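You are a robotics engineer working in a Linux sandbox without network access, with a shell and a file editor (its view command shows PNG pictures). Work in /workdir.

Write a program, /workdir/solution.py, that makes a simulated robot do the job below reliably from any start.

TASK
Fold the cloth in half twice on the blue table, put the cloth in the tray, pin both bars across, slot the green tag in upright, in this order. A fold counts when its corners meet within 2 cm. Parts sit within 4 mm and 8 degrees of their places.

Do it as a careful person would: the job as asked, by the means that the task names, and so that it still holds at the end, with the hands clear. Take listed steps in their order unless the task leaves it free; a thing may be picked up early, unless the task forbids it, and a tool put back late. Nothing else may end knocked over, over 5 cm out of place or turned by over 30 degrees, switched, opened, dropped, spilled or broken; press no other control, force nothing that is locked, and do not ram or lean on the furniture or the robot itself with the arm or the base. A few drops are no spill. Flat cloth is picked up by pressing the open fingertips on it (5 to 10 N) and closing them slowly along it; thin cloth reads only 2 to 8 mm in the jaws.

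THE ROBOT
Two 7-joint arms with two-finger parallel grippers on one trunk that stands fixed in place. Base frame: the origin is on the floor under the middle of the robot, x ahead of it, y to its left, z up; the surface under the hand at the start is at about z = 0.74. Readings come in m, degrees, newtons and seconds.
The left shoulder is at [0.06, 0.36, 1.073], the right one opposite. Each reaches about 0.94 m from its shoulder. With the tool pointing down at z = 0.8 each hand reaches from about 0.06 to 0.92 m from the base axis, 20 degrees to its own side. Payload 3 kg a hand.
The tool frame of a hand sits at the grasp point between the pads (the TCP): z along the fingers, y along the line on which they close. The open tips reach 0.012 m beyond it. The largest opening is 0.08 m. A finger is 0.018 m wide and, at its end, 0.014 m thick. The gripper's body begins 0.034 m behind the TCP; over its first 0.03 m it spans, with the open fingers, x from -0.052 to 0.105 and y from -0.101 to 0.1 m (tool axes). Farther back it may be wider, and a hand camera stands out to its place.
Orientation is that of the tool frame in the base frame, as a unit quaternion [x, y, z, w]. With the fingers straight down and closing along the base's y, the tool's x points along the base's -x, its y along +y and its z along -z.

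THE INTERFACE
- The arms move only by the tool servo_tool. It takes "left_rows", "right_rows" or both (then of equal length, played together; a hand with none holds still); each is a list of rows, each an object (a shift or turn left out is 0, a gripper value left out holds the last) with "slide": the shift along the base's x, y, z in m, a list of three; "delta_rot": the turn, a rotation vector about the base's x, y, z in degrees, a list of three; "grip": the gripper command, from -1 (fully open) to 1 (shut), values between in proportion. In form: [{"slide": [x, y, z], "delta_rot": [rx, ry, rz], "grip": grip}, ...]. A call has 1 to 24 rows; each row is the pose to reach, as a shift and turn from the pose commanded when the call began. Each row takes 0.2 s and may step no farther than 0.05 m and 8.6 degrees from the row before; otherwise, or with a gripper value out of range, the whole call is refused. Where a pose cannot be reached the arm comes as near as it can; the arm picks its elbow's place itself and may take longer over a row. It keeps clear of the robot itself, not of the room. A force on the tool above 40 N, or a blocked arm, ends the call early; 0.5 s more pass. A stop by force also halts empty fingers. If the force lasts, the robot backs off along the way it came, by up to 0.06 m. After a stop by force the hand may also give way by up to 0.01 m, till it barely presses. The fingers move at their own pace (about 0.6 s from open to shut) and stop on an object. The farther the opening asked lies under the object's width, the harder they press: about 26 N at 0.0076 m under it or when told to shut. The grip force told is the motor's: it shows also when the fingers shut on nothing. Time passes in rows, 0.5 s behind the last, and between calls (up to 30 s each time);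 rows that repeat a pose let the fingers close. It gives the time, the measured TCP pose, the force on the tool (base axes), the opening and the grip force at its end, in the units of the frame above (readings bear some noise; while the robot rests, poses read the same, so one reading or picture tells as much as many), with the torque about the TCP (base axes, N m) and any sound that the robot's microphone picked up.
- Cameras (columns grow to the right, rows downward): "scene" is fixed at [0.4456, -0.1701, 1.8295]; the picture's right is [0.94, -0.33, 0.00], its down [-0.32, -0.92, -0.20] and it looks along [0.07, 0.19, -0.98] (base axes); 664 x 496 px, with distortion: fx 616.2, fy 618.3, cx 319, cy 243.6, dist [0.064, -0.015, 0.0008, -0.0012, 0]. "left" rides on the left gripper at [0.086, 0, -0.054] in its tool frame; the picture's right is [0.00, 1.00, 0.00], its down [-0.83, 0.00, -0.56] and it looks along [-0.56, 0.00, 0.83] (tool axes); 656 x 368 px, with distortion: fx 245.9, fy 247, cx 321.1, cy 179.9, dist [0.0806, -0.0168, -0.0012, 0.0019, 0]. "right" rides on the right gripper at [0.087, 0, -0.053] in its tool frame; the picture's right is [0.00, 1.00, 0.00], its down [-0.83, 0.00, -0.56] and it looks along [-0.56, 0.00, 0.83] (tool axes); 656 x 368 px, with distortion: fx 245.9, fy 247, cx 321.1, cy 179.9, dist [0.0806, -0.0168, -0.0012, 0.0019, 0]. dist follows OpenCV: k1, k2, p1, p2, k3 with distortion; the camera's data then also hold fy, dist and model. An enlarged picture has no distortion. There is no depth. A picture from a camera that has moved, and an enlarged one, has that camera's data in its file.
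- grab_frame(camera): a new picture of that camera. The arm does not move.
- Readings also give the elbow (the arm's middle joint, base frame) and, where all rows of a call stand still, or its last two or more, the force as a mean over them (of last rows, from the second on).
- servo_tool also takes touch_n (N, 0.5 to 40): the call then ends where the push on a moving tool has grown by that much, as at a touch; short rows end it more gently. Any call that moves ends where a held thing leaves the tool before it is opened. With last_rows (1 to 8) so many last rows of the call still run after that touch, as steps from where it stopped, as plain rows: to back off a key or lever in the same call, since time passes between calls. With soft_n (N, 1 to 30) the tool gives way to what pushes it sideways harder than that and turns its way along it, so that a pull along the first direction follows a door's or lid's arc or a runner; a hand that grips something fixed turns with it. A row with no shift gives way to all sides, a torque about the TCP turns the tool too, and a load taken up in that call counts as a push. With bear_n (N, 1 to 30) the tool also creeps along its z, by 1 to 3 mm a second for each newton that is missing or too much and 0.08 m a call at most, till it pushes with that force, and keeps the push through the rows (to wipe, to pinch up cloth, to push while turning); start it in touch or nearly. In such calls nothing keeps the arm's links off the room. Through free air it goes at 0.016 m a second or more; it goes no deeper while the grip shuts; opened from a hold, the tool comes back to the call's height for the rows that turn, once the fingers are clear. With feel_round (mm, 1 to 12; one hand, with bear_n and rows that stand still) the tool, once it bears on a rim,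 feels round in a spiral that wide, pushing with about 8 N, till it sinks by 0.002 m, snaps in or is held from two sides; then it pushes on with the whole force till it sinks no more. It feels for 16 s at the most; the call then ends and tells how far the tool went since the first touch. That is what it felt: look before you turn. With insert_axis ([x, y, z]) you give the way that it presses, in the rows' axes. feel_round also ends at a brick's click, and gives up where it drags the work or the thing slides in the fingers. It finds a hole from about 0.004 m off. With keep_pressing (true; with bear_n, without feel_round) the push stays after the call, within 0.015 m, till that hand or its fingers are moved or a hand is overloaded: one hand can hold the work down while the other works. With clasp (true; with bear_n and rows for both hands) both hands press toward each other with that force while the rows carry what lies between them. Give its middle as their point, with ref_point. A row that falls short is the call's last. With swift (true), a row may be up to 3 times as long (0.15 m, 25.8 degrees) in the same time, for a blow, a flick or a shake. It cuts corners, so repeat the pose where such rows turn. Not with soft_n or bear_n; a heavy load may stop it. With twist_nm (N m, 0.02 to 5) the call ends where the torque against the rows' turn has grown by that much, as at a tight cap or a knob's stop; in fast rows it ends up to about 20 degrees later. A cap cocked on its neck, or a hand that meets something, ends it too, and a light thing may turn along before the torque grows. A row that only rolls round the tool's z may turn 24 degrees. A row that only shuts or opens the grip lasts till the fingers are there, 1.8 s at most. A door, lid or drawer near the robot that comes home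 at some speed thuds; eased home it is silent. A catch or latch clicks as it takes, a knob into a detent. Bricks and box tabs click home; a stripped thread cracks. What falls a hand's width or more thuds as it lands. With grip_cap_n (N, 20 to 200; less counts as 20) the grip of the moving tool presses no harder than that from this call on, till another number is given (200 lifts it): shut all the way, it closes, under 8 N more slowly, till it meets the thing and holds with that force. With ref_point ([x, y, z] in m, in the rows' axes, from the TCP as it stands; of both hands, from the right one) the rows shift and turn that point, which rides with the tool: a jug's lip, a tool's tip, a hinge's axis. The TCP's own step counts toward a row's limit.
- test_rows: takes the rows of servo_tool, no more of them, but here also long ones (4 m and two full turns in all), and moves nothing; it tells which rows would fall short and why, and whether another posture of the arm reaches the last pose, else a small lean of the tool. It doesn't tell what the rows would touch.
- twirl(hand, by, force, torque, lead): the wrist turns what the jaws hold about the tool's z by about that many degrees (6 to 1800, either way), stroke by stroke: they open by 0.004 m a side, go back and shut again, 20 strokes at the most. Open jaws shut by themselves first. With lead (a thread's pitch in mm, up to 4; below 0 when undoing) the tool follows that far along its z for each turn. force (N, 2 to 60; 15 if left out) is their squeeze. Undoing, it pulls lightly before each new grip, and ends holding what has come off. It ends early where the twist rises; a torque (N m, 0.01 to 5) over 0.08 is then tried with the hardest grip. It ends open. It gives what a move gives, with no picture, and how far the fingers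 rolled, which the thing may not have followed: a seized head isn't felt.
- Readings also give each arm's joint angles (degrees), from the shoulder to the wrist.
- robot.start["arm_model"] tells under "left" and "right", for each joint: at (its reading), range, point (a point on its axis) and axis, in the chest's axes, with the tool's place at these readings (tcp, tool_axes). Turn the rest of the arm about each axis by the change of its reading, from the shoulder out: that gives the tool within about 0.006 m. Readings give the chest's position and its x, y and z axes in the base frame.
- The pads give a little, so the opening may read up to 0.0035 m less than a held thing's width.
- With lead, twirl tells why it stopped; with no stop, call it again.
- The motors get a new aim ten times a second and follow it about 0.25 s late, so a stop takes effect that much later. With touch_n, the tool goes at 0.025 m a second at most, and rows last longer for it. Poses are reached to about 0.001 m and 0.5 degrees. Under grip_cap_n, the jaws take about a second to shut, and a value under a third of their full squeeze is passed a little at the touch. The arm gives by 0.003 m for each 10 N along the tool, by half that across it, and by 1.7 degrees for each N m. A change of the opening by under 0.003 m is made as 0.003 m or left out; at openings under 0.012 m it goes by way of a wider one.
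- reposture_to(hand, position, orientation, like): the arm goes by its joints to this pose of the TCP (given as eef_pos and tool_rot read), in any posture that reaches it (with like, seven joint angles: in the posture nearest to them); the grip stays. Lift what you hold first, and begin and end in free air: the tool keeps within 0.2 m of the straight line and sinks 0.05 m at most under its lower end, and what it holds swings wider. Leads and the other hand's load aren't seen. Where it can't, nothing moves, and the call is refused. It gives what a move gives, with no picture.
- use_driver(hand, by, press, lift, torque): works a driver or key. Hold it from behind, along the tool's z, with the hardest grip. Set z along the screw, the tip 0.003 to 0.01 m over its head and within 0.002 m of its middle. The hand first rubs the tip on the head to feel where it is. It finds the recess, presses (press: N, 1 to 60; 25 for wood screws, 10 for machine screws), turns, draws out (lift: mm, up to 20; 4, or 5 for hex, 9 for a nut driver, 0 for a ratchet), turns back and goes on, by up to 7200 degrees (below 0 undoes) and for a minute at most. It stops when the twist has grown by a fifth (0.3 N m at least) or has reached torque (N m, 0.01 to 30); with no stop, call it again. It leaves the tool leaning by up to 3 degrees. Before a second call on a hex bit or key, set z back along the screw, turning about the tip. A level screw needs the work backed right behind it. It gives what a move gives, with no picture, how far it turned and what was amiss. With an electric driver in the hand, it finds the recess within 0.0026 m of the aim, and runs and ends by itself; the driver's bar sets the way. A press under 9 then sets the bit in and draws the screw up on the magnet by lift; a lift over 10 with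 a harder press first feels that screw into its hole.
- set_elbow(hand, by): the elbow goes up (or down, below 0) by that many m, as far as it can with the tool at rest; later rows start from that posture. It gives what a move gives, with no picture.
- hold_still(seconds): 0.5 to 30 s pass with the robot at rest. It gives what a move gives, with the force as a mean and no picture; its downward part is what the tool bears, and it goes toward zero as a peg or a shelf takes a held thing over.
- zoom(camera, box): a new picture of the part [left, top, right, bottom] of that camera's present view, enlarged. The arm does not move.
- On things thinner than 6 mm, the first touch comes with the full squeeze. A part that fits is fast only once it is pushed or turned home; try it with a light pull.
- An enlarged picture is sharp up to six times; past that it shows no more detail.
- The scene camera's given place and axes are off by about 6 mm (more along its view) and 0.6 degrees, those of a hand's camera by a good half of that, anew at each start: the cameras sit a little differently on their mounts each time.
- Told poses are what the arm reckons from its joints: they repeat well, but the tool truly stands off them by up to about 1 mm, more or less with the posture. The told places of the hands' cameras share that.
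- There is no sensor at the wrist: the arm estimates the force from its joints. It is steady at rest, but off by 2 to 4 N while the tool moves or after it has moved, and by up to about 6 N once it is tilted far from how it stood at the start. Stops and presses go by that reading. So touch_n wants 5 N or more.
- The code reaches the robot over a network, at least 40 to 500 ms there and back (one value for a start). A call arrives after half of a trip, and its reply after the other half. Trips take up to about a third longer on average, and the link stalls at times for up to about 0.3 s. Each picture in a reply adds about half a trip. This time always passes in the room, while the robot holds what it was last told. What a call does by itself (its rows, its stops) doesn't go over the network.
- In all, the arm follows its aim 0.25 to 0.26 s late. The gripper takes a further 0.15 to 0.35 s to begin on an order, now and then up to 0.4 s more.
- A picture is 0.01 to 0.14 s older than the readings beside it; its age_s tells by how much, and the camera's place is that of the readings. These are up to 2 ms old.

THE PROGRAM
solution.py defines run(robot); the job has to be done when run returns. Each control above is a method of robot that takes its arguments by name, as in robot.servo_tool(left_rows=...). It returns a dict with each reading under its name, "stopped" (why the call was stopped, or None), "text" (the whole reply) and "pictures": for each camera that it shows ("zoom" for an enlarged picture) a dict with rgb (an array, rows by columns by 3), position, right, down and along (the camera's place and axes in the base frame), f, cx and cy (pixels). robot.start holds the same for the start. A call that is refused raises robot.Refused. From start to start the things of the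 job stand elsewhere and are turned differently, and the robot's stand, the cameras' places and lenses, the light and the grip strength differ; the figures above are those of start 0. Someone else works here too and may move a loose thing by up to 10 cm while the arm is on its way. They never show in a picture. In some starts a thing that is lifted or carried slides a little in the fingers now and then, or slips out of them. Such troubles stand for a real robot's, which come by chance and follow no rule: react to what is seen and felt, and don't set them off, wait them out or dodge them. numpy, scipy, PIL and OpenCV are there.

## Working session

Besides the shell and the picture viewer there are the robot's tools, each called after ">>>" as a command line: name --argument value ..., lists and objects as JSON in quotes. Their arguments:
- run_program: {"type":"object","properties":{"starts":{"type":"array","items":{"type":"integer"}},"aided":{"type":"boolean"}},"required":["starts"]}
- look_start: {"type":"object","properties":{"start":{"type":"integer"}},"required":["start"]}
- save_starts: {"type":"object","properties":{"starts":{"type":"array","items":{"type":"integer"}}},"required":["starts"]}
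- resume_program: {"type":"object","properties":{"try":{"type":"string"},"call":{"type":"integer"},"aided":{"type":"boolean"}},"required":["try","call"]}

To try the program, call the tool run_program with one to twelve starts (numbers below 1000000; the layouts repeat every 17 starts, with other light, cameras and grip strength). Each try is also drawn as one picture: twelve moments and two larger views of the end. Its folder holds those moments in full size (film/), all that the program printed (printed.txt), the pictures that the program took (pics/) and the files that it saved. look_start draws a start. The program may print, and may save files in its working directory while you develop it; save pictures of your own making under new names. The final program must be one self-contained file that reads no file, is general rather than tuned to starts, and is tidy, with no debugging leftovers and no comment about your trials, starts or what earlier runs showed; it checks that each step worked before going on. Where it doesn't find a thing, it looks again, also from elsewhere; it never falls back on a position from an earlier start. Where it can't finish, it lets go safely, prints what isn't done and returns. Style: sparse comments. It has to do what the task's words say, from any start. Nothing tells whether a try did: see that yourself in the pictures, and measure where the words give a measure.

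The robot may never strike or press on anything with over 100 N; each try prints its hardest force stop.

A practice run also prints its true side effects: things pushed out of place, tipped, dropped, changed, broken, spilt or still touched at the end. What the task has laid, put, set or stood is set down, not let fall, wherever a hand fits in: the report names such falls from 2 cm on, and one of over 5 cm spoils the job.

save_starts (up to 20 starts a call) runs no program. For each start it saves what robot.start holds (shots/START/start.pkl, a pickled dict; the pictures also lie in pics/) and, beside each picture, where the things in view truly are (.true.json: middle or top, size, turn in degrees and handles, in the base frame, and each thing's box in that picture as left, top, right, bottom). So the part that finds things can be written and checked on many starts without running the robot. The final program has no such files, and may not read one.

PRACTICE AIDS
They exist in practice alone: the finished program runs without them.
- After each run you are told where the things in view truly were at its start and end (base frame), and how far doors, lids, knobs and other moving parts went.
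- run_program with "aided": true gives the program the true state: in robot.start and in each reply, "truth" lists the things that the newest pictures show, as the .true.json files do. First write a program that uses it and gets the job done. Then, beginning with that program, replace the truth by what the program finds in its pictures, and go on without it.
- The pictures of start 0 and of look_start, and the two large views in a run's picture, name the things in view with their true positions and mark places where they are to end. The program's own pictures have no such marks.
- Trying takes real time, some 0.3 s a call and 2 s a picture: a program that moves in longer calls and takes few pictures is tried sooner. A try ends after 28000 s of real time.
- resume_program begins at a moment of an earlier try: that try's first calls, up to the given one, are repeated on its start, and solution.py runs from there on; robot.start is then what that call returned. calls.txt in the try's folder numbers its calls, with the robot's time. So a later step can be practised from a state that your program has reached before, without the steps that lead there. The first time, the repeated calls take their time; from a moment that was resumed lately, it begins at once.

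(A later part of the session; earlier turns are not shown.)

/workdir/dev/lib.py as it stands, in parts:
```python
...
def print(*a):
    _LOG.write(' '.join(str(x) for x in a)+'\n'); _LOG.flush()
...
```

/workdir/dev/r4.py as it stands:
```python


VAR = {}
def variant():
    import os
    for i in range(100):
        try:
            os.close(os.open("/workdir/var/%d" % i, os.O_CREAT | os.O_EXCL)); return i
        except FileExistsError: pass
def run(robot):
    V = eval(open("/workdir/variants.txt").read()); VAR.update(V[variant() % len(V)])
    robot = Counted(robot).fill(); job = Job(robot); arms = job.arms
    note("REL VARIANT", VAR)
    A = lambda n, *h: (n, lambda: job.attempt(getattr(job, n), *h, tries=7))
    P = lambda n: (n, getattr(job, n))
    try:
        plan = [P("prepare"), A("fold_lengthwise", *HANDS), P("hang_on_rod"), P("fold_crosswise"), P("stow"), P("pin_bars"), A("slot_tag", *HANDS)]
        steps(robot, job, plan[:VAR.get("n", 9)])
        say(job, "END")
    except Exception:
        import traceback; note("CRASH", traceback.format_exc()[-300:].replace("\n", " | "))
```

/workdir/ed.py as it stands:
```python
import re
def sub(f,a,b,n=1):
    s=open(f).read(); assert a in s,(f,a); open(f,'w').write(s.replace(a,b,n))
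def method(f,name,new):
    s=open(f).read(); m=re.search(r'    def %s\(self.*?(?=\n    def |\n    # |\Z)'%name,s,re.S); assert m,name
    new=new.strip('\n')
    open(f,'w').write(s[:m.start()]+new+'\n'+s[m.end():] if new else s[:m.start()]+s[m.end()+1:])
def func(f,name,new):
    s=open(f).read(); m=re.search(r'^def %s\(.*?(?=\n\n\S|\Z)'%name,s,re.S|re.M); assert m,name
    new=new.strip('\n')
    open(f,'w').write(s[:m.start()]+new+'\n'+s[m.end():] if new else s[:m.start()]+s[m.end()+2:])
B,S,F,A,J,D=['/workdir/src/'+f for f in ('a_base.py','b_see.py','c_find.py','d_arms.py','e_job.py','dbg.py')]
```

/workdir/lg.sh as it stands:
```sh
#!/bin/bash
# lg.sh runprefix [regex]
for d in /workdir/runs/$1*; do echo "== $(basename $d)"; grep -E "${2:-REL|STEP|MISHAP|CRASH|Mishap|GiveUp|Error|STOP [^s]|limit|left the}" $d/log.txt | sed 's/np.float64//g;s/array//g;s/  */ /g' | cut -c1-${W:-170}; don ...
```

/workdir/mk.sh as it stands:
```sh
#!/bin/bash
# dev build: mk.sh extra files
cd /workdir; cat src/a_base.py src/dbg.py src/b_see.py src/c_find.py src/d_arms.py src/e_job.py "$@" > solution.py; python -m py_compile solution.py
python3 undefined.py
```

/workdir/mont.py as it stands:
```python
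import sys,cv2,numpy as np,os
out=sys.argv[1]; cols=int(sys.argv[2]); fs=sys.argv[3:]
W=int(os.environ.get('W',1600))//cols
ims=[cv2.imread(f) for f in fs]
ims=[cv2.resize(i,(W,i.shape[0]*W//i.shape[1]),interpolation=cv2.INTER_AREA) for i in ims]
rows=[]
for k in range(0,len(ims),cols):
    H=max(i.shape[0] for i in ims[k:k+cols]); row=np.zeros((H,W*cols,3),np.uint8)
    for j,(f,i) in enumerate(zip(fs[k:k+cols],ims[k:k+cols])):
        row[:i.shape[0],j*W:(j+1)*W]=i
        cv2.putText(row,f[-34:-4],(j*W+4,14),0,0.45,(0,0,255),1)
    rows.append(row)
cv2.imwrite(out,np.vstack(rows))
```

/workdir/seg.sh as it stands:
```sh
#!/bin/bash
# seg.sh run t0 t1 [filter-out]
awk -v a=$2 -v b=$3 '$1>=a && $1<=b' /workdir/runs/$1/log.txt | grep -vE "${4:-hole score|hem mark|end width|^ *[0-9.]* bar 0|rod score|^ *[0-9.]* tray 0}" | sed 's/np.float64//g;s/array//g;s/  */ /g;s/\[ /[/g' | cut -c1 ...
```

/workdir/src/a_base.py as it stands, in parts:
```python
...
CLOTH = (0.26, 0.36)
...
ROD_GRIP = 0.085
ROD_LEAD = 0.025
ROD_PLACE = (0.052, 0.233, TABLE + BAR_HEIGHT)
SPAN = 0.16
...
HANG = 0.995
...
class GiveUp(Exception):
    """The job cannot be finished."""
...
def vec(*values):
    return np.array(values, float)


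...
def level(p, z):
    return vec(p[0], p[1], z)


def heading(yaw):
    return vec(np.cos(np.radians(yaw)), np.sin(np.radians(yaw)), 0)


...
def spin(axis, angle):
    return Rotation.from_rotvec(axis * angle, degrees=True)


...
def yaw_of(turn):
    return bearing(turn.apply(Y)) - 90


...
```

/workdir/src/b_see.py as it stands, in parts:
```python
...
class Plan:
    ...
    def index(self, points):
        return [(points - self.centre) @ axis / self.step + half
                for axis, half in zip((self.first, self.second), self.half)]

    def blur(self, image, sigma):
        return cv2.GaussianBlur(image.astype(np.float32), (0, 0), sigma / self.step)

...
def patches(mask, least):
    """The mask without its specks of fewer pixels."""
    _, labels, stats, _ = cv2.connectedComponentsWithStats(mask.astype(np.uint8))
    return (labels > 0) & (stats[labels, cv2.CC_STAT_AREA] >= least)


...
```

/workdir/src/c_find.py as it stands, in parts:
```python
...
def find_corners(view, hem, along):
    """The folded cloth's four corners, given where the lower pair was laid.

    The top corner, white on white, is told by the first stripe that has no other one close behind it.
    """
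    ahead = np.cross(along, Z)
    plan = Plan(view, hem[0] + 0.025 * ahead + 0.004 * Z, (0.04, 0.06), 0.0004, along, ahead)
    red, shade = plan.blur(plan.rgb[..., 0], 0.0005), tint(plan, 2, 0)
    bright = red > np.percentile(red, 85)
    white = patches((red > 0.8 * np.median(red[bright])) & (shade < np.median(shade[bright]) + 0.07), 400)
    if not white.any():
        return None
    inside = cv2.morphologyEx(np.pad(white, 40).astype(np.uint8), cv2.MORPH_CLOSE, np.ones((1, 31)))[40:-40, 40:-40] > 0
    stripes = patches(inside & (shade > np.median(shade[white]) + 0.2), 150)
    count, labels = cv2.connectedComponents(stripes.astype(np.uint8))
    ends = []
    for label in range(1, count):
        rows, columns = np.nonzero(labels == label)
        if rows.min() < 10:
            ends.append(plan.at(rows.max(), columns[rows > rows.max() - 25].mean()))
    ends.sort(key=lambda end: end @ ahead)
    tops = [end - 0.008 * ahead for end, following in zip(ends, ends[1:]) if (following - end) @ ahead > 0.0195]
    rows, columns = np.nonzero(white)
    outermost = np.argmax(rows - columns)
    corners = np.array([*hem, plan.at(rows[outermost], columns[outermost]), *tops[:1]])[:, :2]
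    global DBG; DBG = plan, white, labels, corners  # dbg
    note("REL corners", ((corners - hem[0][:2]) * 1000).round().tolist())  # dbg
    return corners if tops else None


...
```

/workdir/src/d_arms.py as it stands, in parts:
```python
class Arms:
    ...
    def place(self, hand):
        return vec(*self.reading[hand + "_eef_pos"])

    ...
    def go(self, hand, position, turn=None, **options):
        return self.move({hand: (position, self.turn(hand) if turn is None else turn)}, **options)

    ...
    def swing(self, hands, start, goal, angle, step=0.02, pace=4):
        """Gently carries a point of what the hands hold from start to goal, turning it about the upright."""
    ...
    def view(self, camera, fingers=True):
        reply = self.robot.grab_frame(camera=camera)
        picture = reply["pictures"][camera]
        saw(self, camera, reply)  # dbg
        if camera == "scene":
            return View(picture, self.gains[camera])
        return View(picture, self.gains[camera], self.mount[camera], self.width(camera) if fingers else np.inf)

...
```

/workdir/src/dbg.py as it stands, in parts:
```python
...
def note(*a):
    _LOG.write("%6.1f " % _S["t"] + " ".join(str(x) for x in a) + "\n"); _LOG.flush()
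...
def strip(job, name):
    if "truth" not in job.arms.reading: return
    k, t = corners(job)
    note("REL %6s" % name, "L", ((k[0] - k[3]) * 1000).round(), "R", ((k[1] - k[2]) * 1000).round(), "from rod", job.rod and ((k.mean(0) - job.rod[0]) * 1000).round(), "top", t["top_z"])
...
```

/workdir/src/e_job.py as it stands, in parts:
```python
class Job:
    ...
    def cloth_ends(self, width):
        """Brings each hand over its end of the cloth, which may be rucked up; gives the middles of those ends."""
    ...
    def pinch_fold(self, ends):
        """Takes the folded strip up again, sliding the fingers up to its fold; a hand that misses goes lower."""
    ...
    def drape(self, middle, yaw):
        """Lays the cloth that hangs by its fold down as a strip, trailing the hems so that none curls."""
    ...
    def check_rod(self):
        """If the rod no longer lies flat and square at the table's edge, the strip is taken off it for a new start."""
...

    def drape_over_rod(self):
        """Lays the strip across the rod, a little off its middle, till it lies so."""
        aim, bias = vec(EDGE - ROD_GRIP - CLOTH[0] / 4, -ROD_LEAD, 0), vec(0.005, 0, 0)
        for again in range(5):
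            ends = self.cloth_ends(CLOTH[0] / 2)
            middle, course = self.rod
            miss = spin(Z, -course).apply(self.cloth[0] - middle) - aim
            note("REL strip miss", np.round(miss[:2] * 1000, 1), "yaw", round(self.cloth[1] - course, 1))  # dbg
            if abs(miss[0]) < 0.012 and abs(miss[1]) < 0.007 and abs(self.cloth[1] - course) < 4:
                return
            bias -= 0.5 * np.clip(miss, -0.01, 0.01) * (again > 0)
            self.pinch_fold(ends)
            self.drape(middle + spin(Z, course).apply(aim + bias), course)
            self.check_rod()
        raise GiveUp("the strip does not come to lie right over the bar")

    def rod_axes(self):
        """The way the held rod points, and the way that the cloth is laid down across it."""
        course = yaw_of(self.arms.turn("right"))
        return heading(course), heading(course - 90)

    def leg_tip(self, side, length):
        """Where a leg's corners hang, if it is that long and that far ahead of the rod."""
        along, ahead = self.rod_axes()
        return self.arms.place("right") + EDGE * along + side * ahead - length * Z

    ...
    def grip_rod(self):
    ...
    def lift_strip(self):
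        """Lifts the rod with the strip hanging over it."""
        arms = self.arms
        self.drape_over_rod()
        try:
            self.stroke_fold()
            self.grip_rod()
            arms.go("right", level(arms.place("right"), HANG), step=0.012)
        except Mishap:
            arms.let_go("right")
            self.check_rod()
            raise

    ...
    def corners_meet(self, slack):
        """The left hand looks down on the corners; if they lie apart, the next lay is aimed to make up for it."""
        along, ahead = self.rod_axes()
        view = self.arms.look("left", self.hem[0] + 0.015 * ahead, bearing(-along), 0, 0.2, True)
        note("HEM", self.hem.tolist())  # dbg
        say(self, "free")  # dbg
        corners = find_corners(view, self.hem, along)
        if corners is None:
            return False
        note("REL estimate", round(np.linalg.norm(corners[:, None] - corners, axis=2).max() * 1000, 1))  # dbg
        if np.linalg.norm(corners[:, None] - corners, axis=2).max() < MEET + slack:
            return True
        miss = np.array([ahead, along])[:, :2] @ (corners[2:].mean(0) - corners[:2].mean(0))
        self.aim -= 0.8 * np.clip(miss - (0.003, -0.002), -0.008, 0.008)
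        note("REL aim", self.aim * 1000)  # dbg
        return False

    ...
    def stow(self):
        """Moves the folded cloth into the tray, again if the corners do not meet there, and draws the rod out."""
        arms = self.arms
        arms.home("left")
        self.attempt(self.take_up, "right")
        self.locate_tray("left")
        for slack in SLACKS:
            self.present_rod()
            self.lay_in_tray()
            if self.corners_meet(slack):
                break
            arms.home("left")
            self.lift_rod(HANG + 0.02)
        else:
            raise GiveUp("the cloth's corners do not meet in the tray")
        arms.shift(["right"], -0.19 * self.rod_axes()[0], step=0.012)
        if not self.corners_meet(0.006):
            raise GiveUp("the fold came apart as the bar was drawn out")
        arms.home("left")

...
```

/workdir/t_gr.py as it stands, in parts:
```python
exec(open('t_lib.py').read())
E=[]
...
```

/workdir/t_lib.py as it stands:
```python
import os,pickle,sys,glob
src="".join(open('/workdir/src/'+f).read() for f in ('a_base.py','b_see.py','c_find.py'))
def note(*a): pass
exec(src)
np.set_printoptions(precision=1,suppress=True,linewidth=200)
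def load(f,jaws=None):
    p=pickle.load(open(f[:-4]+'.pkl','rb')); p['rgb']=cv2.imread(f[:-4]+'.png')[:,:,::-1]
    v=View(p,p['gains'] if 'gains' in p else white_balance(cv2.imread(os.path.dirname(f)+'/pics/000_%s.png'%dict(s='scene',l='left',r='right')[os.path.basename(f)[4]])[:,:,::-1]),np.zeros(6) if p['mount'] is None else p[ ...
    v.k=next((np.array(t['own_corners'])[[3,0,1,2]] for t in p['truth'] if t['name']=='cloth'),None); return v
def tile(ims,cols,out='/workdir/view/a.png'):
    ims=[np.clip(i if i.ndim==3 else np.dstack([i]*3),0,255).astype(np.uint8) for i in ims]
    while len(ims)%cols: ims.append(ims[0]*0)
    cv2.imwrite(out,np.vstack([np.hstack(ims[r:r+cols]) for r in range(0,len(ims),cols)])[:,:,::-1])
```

```bash
cd /workdir && W=130 ./lg.sh 125 "REL (estimate|leg|corners|aim|sag)|MISHAP|STOP [^s]|limit" | grep -v "as much as" | cut -c1-115 | awk '/^==/{p=($2 ~ /15[15]/)} p'; W=130 ./lg.sh 125 "REL (estimate)|MISHAP" | cut -c1-70 | awk '/^==/{p=($2 !~ /15[15]/)} p' | tr '\n' ';' | sed 's/REL estimate/e/g; s/==/\n/g'
```

```text
== 125_start151
 274.6 REL sag 5.5
 277.0 REL sag 0.0
 282.5 REL leg 192.1
 308.2 REL corners [[0.0, 0.0], [-23.0, -9.0], [-22.0, -13.0], [-8.0, -30.0]]
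 308.2 REL estimate 31.5
 308.2 REL aim [ 5.24 -1.6 ]
 332.1 REL sag 2.0
 337.4 REL leg 194.4
 363.9 REL corners [[0.0, 0.0], [0.0, 0.0], [13.0, 15.0], [9.0, -12.0]]
 363.9 REL estimate 27.5
 363.9 REL aim [-1.16 -4.48]
 386.6 REL sag 2.5
 392.0 REL leg 195.3
 424.0 REL corners [[0.0, 0.0], [0.0, 0.0], [-1.0, 10.0], [-3.0, 8.0]]
 424.0 REL estimate 10.1
 447.5 REL sag 13.0
 449.9 REL sag 2.0
 455.3 REL leg 196.5
 488.6 REL corners [[0.0, 0.0], [0.0, 0.0], [-7.0, 5.0], [-4.0, -17.0]]
 488.6 REL estimate 22.2
 488.6 REL aim [ 5.24 -1.12]
 514.1 REL sag 5.0
 516.5 REL sag 0.5
 521.7 REL leg 195.8
 553.5 REL corners [[0.0, 0.0], [1.0, -24.0], [3.0, -6.0], [6.0, -26.0]]
 553.5 REL estimate 27.1
 553.5 REL aim [4.4 0.64]
 577.0 REL sag 17.0
 579.3 REL sag 0.5
 584.8 REL leg 195.7
 618.0 REL corners [[0.0, 0.0], [-4.0, -2.0], [-5.0, -6.0]]
 645.3 REL sag 42.0
 647.8 REL sag 18.0
 650.2 MISHAP clamp the rod's tip is not to be seen
 654.9 MISHAP clamp the rod's tip is not to be seen
 659.1 MISHAP clamp the rod's tip is not to be seen
 663.9 MISHAP clamp the rod's tip is not to be seen
== 125_start155
 100.8 MISHAP lay_out_rod the fingers met something above the bar
 253.6 REL sag 30.5
 257.1 REL sag 3.0
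 263.8 REL leg 197.7
 296.4 REL corners [[0.0, 0.0], [-10.0, -4.0], [-11.0, 1.0], [-7.0, -11.0]]
 296.4 REL estimate 13.3
 325.4 REL sag 7.5
 328.6 REL sag 0.5
 335.2 REL leg 194.9
 370.8 REL corners [[0.0, 0.0], [0.0, 0.0], [4.0, -3.0], [11.0, -16.0]]
 370.8 REL estimate 19.2
 370.8 REL aim [-3.77 -2.08]
 400.8 REL sag 19.5
 404.1 REL sag 0.5
 410.8 REL leg 194.8
 446.7 REL corners [[0.0, 0.0], [0.0, 0.0], [-0.0, 6.0], [8.0, -6.0]]
 446.7 REL estimate 14.8
 454.1 REL corners [[0.0, 0.0], [0.0, 0.0], [-1.0, 5.0], [8.0, -6.0]]
 454.1 REL estimate 14.3
 628.4 MISHAP <lambda> stopped in row 3 (right hand): the held thing left the tool; the commanded pose is now the m
 659.9 MISHAP <lambda> stopped in row 3 (right hand): the held thing left the tool; the commanded pose is now the m

 125_start148; 212.8 e 14.0; 268.5 e 12.5; 274.2 e 24.6; 334.8 MISHAP <lambda> the fingers met something above the bar;
 125_start149; 219.2 e 15.6; 274.8 e 19.2; 333.4 e 16.0; 339.2 e 16.1;
 125_start150; 232.1 e 11.1; 290.5 e 15.7; 296.6 e 16.3; 325.3 MISHAP <lambda> the bar was missed;
 125_start152; 212.1 e 16.6; 269.2 e 16.4; 275.0 e 18.0;
 125_start153; 244.7 e 16.0; 306.9 e 20.1; 370.4 e 13.7; 376.8 e 15.6;
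 125_start154; 226.2 e 18.2; 282.1 e 13.4; 287.9 e 13.8;
```

View /workdir/runs/125_start151/film.png

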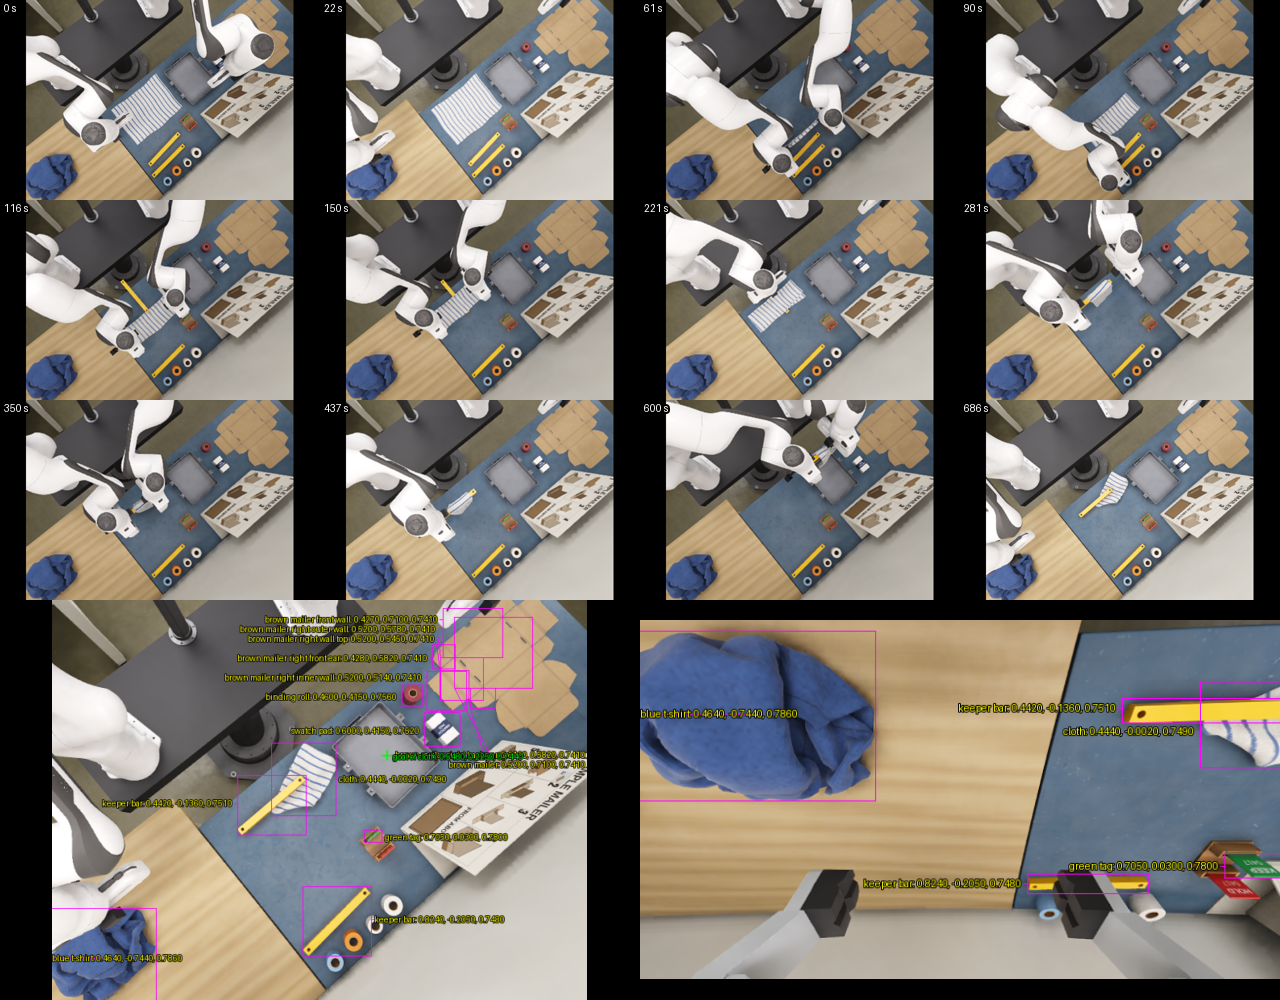

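```bash
cd /workdir && W=130 ./seg.sh 125_start151 100 700 "hole score|^ *[0-9.]* bar 0|rod score|^ *[0-9.]* tray 0|mv |HEM|MISHAP|estimate|end width|aim|sag|leg" | cut -c1-110 | tr '\n' ';' | sed 's/REL //g; s/; [0-9.]* pic/ p/g' | cut -c1-3000
```

```text
 110.8 pic 012_r p 013_l p 014_r; 115.9 strip miss [124.1 9.3] yaw -0.1 p 015_r p 016_l p 017_r; 149.9 strip miss [3.2 7. ] yaw 1.7 p 018_r p 019_l p 020_r; 185.5 strip miss [4. -7.8] yaw -1.0 p 021_r p 022_l p 023_r; 225.5 strip miss [5. -1.3] yaw 0.3 p 024_r; 252.3 in hand [-0.5 -0.25 0. ] p 025_l p 026_l p 027_lz p 028_lz p 029_lz; 287.3 back 207.0 p 030_lz; 294.2 hem mark 2.92; 294.2 hem [[14.0, 203.0], [-9.0, 194.0]] side -12; 300.9 short 0 p 031_lz; 308.2 corners [[0.0, 0.0], [-23.0, -9.0], [-22.0, -13.0], [-8.0, -30.0]] p 032_l p 033_lz p 034_lz p 035_lz; 342.8 back 192.2 p 036_lz; 349.7 hem mark 0.05; 349.7 hem [[-8.0, 181.0], [-8.0, 181.0]] side -13; 356.6 short 0 p 037_lz; 363.9 corners [[0.0, 0.0], [0.0, 0.0], [13.0, 15.0], [9.0, -12.0]] p 038_l p 039_lz p 040_lz p 041_lz; 402.8 back 189.4 p 042_lz; 409.7 hem mark 0.05; 409.7 hem [[-3.0, 177.0], [-3.0, 177.0]] side -17; 416.7 short 0 p 043_lz; 424.0 corners [[0.0, 0.0], [0.0, 0.0], [-1.0, 10.0], [-3.0, 8.0]] p 044_l p 045_l p 046_l p 047_lz p 048_lz p 049_lz; 461.1 back 186.2 p 050_l; 468.3 tray now [-0.04 0.07 0. ] p 051_lz p 052_lz; 476.0 hem mark 0.07; 476.0 hem [[-10.0, 181.0], [-10.0, 181.0]] side -10; 482.8 short 0; 487.1 rod in tray [30. -140. 23.] p 053_lz; 488.6 corners [[0.0, 0.0], [0.0, 0.0], [-7.0, 5.0], [-4.0, -17.0]] p 054_l p 055_l p 056_lz p 057_lz p 058_lz; 527.9 back 191.8 p 059_l; 535.0 tray now [-0.01 -0.01 0. ] p 060_lz; 540.4 hem mark 0.56; 540.4 hem [[-15.0, 183.0], [-14.0, 159.0]] side -22; 547.7 short 5; 551.9 rod in tray [30. -152.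 26.] p 061_lz; 553.5 corners [[0.0, 0.0], [1.0, -24.0], [3.0, -6.0], [6.0, -26.0]] p 062_l p 063_l p 064_lz p 065_lz p 066_lz; 591.9 back 213.4 p 067_l; 599.5 tray now [-0.07 0.03 0. ] p 068_lz; 604.9 hem mark 2.19; 604.9 hem [[2.0, 216.0], [-1.0, 214.0]] side 2; 612.1 short 21; 616.7 rod in tray [31. -128. 28.] p 069_lz; 618.0 corners [[0.0, 0.0], [-4.0, -2.0], [-5.0, -6.0]] p 070_l p 071_l p 072_l p 073_l p 074_l p 075_l;
```

```bash
cd /workdir && R=runs/125_start151; W=1500 python3 mont.py view/b.png 3 $R/022_l.png $R/023_r.png $R/031_lz.png $R/037_lz.png $R/043_lz.png $R/053_lz.png $R/061_lz.png $R/069_lz.png $R/070_l.png
```

```text
(no output)
```

View /workdir/view/b.png

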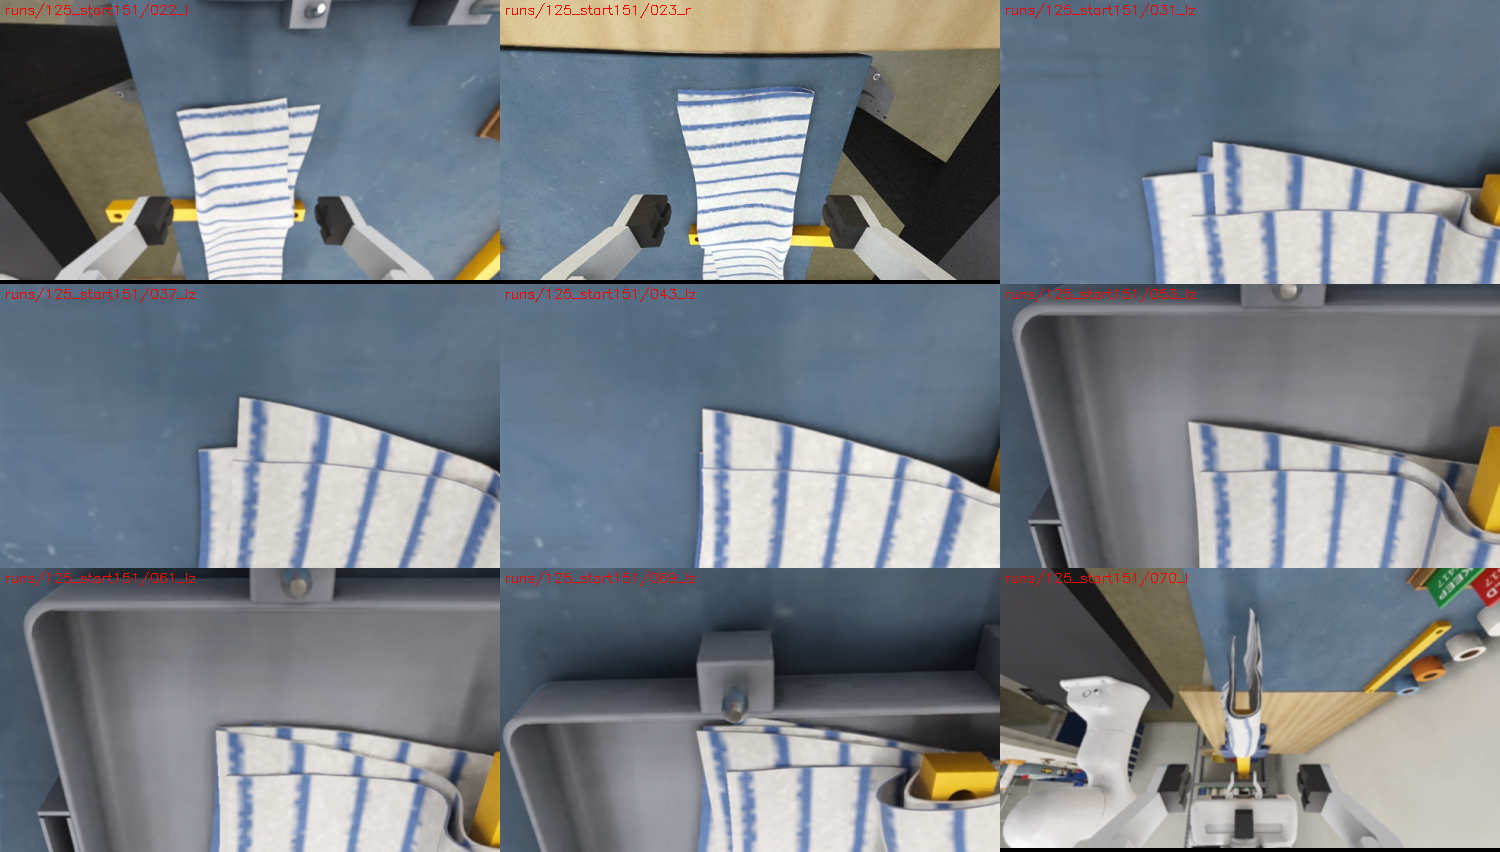

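```bash
cd /workdir && cat > t_dr.py <<'EOF'
import glob,re
import numpy as np
nums=lambda s:[float(x) for x in s.split()]
first=[]
for d in sorted(glob.glob('runs/1[012]*')):
    try: L=open(d+'/log.txt').read().split('\n')
    except: continue
    out=[]; n=0
    for l in L:
        m=re.search(r'strip miss \[([^\]]*)\] yaw (\S+)',l)
        if m:
            a=nums(m[1])
            if a[0]<60: out.append('m(%.0f,%.0f,%.0f)'%(a[0],a[1],float(m[2]))); n+=1; first+= [a+[float(m[2])]] if n==1 else []
        m=re.search(r'draped L \[([^\]]*)\] R \[([^\]]*)\]',l)
        if m: a,b=nums(m[1]),nums(m[2]); out.append('[%d,%d|%d,%d]'%(a[0],a[1],b[0],b[1]))
        if 'MISHAP pinch' in l: out.append('P')
        m=re.search(r'REL leg (\S+)',l)
        if m: out.append('leg'+m[1][:3])
        m=re.search(r'REL estimate (\S+)',l)
        if m: out.append('e'+m[1]); break
    if n>1 or (n and abs(first[-1][1])>4.4): print(d[5:].replace('_start',' '),' '.join(out))
f=np.array(first); print(len(f), f.mean(0), f.std(0))
EOF
python3 t_dr.py | cut -c1-170
```

```text
100 89 [-2,4|-5,3] [1,6|-2,4] m(2,-5,-1) [4,8|-2,4] m(6,9,-0) [25,14|0,-3] m(9,4,-3) leg194 e14.2
101 114 [-1,4|-4,4] [1,9|-1,3] m(2,-3,0) m(3,-0,2) leg196 e19.4
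101 92 [-2,5|-4,2] [1,7|-1,2] m(1,-5,-1) leg194 e24.5
107 20 [55,-5|-7,-7] [38,31|-5,-7] m(3,5,-0) leg174
107 23 [-2,7|-2,6] [2,10|-1,7] m(2,3,0) m(2,3,1) leg194
107 27 [-2,8|-2,7] [2,9|-2,8] m(2,1,0) m(8,-1,-0) leg196
108 20 [-1,4|-6,4] [0,8|-2,3] m(2,-6,-1) leg193
114 40 [-2,3|-4,-1] [1,5|-2,0] m(1,4,1) m(5,1,2) leg193 e11.9
115 125 [0,0|-4,-1] [0,3|-1,0] m(1,-7,-1) leg190 e11.9
115 130 [-1,2|-5,1] [1,4|-1,1] m(1,-4,0) leg193 e14.5
123 138 m(2,-2,-1) m(11,-2,-6) P P P m(30,-8,-10) P m(1,-5,-2) leg197 e25.0
123 145 m(3,5,2) leg193 e11.1
125 151 m(3,7,2) m(4,-8,-1) m(5,-1,0) leg192 e31.5
125 154 m(4,5,1) leg192 e18.2
69 [ 2.51304348 -0.28695652  0.25362319] [1.14156174 3.14255103 0.66388835]
```

```bash
cd /workdir && W=130 ./seg.sh 125_start148 265 276 "mv |HEM"; cat > t_c2.py <<'EOF'
exec(open('t_lib.py').read())
import re
ims=[]
for d,ts in eval(sys.argv[1]):
  d='runs/'+d; hem=None
  for l in open(d+'/log.txt'):
    m=re.search(r'pic (\d+_lz)',l)
    if m: f=d+'/'+m[1]+'.png'
    m=re.search(r'([\d.]+) HEM (.*)',l)
    if not m or not ts[0]<=float(m[1])<=ts[1]: continue
    hem=np.array(eval(m[2]))
    v=load(f); r,q=v.p['poses']['right']; along=heading(yaw_of(q)); ahead=np.cross(along,Z)
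    find_corners(v,hem,along); plan,white,labels,c=DBG
    im=plan.rgb.copy(); im[white&~cv2.erode(white.astype(np.uint8),np.ones((3,3))).astype(bool)]=(255,255,0); im=np.ascontiguousarray(np.clip(im,0,255).astype(np.uint8))
    for p in c: a,b=plan.index(vec(*p,0)); cv2.circle(im,(int(b),int(a)),5,(255,0,0),1)
    ims.append(im[::-1])
tile(ims,4)
EOF
python3 t_c2.py "[('125_start148',(260,280)),('125_start149',(270,340)),('125_start153',(300,380))]"; grep -n "def tile" -A6 t_lib.py
```

```text
 267.1 REL rod in tray [30. -144. 20.]
 268.5 pic 032_lz
 268.5 REL corners [[0.0, 0.0], [0.0, 0.0], [2.0, 3.0], [11.0, -5.0]]
 268.5 REL estimate 12.5
 274.2 pic 033_lz
 274.2 REL corners [[0.0, 0.0], [0.0, 0.0], [-13.0, 3.0], [10.0, -6.0]]
 274.2 REL estimate 24.6
10:def tile(ims,cols,out='/workdir/view/a.png'):
11-    ims=[np.clip(i if i.ndim==3 else np.dstack([i]*3),0,255).astype(np.uint8) for i in ims]
12-    while len(ims)%cols: ims.append(ims[0]*0)
13-    cv2.imwrite(out,np.vstack([np.hstack(ims[r:r+cols]) for r in range(0,len(ims),cols)])[:,:,::-1])
```

View /workdir/view/a.png

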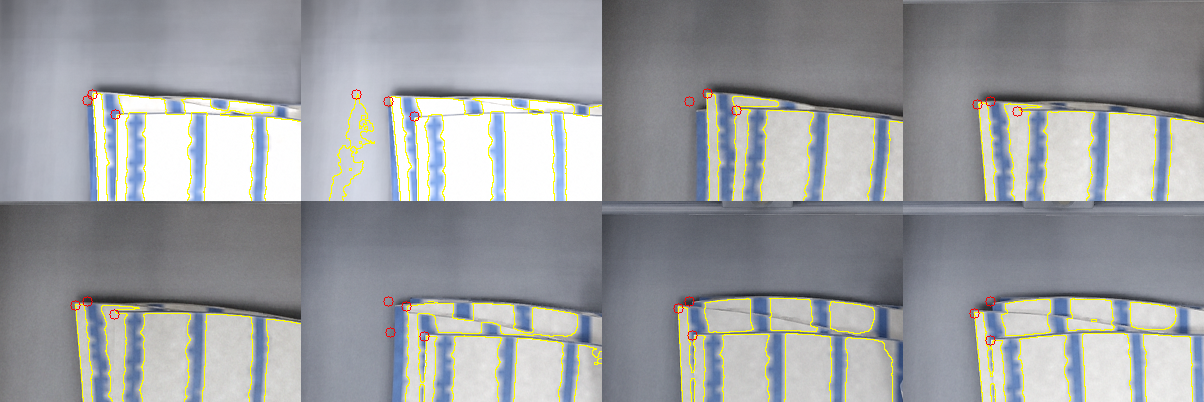

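```bash
cd /workdir && cat > /tmp/e4.py <<'EOF'
from ed import *
sub(F,'''    white = patches((red > 0.8 * np.median(red[bright])) & (shade < np.median(shade[bright]) + 0.07), 400)
''','''    least = np.clip(np.median(red[-40:], axis=0) + 35, *np.median(red[bright]) * vec(0.8, 0.9))
    white = patches((red > least) & (shade < np.median(shade[bright]) + 0.07), 400)
''')
sub(J,"if abs(miss[0]) < 0.012 and abs(miss[1]) < 0.007 and abs(self.cloth[1] - course) < 4:","if np.abs(miss[:2]).max() < 0.013 and abs(self.cloth[1] - course) < 5:")
sub(J,"if not self.corners_meet(0.006):","if not self.corners_meet(0.01):")
EOF
PYTHONPATH=. python3 /tmp/e4.py; cat > t_c3.py <<'EOF'
exec(open('t_lib.py').read())
import re
n=0
for d in sorted(glob.glob('runs/11[456]*')+glob.glob('runs/12[35]*')):
  hem=None
  for l in open(d+'/log.txt'):
    m=re.search(r'pic (\d+_lz)',l)
    if m: f=d+'/'+m[1]+'.png'
    m=re.search(r'([\d.]+) HEM (.*)',l)
    if m: hem=np.array(eval(m[2])); g=f
    m=re.search(r'REL estimate (\S+)',l)
    if not m or hem is None: continue
    v=load(g); r,q=v.p['poses']['right']; along=heading(yaw_of(q)); ahead=np.cross(along,Z)
    c=find_corners(v,hem,along); e=np.inf if c is None else np.linalg.norm(c[:,None]-c,axis=2).max()*1000; n+=1
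    if abs(e-float(m[1]))>1: print(g,m[1],round(e,1))
print(n)
EOF
python3 t_c3.py
```

```text
Traceback (most recent call last):
  File "/workdir/t_c3.py", line 6, in <module>
    for l in open(d+'/log.txt'):
             ~~~~^^^^^^^^^^^^^^
FileNotFoundError: [Errno 2] No such file or directory: 'runs/116_start132/log.txt'
```

```bash
cd /workdir && sed -i 's/11\[456\]/11[45]/' t_c3.py && python3 t_c3.py
```

```text
107
```

```bash
cd /workdir && head -9 t_lib.py; python3 - <<'EOF'
import sys
exec(open('t_lib.py').read())
import re
d='runs/125_start148'
hem=np.array(eval([l for l in open(d+'/log.txt') if 'HEM' in l][-1].split('HEM')[1]))
v=load(d+'/033_lz.png'); r,q=v.p['poses']['right']; along=heading(yaw_of(q))
find_corners(v,hem,along); plan,white,labels,c=DBG
red=plan.blur(plan.rgb[...,0],0.0005)
print(np.median(red[-40:],axis=0)[20:90:8], red[100,20:90:8], red[60,20:90:8], np.percentile(red,90))
print(plan.rgb[80,50], plan.rgb[80,200])
EOF
```

```text
import os,pickle,sys,glob
src="".join(open('/workdir/src/'+f).read() for f in ('a_base.py','b_see.py','c_find.py'))
def note(*a): pass
exec(src)
np.set_printoptions(precision=1,suppress=True,linewidth=200)
def load(f,jaws=None):
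    p=pickle.load(open(f[:-4]+'.pkl','rb')); p['rgb']=cv2.imread(f[:-4]+'.png')[:,:,::-1]
    v=View(p,p['gains'] if 'gains' in p else white_balance(cv2.imread(os.path.dirname(f)+'/pics/000_%s.png'%dict(s='scene',l='left',r='right')[os.path.basename(f)[4]])[:,:,::-1]),np.zeros(6) if p['mount'] is None else p['mount'],np.inf if jaws is None else jaws); v.p=p
    v.k=next((np.array(t['own_corners'])[[3,0,1,2]] for t in p['truth'] if t['name']=='cloth'),None); return v
[140.5 151.  153.9 158.9 162.2 166.7 166.6 163.9 161.7] [181.  191.1 195.4 198.8 202.  203.4 200.3 194.8 175.2] [186.9 195.5 200.8 203.6 207.4 210.6 207.3 200.3 184.1] 254.78079
[207.2 211.  222.2] [155.9 187.2 242.3]
```

```bash
cd /workdir && cat > /tmp/e5.py <<'EOF'
from ed import *
sub(F,'''    least = np.clip(np.median(red[-40:], axis=0) + 35, *np.median(red[bright]) * vec(0.8, 0.9))
''','''    overexposed = np.mean(view.picture["rgb"][..., 0] > 250) > 0.05
    least = np.median(red[bright]) * (0.9 if overexposed else 0.8)
''')
EOF
PYTHONPATH=. python3 /tmp/e5.py; python3 t_c3.py
```

```text
runs/125_start148/024_lz.png 14.0 18.1
runs/125_start148/033_lz.png 24.6 12.6
107
```

```bash
cd /workdir && python3 t_c2.py "[('125_start148',(200,280))]"; W=130 ./seg.sh 125_start148 200 214 "mv |HEM"
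```

```text
 200.4 pic 023_lz
 200.4 hem mark 0.68
 200.4 REL hem [[-1.0, 197.0], [-7.0, 194.0]] side -6
 206.5 REL short 0
 212.8 pic 024_lz
 212.8 REL corners [[0.0, 0.0], [-6.0, -4.0], [4.0, -2.0], [7.0, 1.0]]
 212.8 REL estimate 14.0
```

View /workdir/view/a.png

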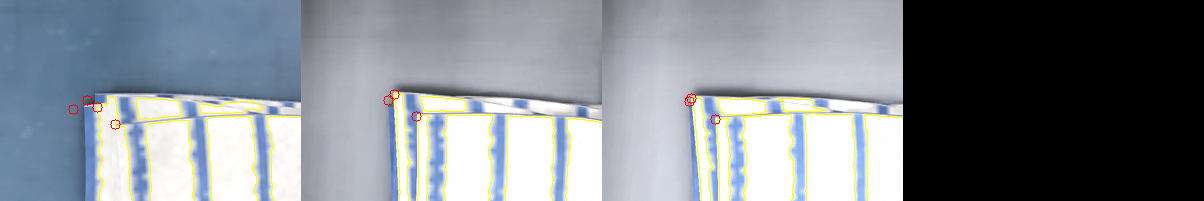

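```bash
cd /workdir && cat > /tmp/e6.py <<'EOF'
from ed import *
method(J,'drape_over_rod','''
    def drape_over_rod(self):
        """Lays the strip across the rod, till it lies so nearly right that the rod can make up the rest."""
        for _ in range(5):
            ends = self.cloth_ends(CLOTH[0] / 2)
            middle, course = self.rod
            miss = spin(Z, -course).apply(self.cloth[0] - middle) - ON_ROD
            note("REL strip miss", np.round(miss[:2] * 1000, 1), "yaw", round(self.cloth[1] - course, 1))  # dbg
            if -0.025 < miss[0] < 0.022 and abs(miss[1]) < 0.04 and abs(self.cloth[1] - course) < 15:
                return
            self.pinch_fold(ends)
            V = globals().get("VAR", {}).pop("off", (0, 0, 0)); middle = middle + vec(V[0], V[1], 0) / 1000; course += V[2]  # dbg
            self.drape(middle + spin(Z, course).apply(ON_ROD + 0.003 * X), course)
            self.check_rod()
        raise GiveUp("the strip does not come to lie over the bar")

    def square_rod(self):
        """Slides the held rod to its place under the strip, as each new pinch would shift the fold."""
        (middle, course), yaw = self.rod, self.cloth[1]
        goal = level(self.cloth[0] - spin(Z, yaw).apply(ON_ROD), middle[2])
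        if np.linalg.norm(goal - middle) > 0.008 or abs(yaw - course) > 3:
            self.rod = goal, yaw
            self.arms.swing(["right"], middle, goal + 0.002 * Z, yaw - course, step=0.004, pace=1.5)
            strip(self, "squared")  # dbg
''')
sub(J,'''            self.grip_rod()
            arms.go("right", level(arms.place("right"), HANG), step=0.012)''','''            self.grip_rod()
            self.square_rod()
            arms.go("right", level(arms.place("right"), HANG), step=0.012)''')
sub(B,"ROD_LEAD = 0.025\n","ON_ROD = np.array([0.047, -0.025, 0])\n")
EOF
PYTHONPATH=. python3 /tmp/e6.py; grep -n ROD_LEAD src/*; cat > variants.txt <<'EOF'
[dict(n=4, off=(0,30,0)), dict(n=4, off=(0,-30,0)), dict(n=4, off=(17,0,8)), dict(n=4, off=(-18,10,-10))]
EOF
rm -f var/*; ./mk.sh dev/r4.py; ls -t runs | head -3; grep -h STEP runs/124_start14*/log.txt; cat res.sh
```

```text
undefined: {}
unknown attrs: set()
125_start151
125_start155
125_start153
   0.0 STEP prepare call 0
  41.2 STEP fold_lengthwise call 20
   0.0 STEP prepare call 0
  39.4 STEP fold_lengthwise call 21
#!/bin/bash
for d in $(ls -d /workdir/runs/* | tail -${1:-1}); do echo $d; grep -E "${2:-PARAMS|REL|real}" $d/log.txt | cut -c1-220; done
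```

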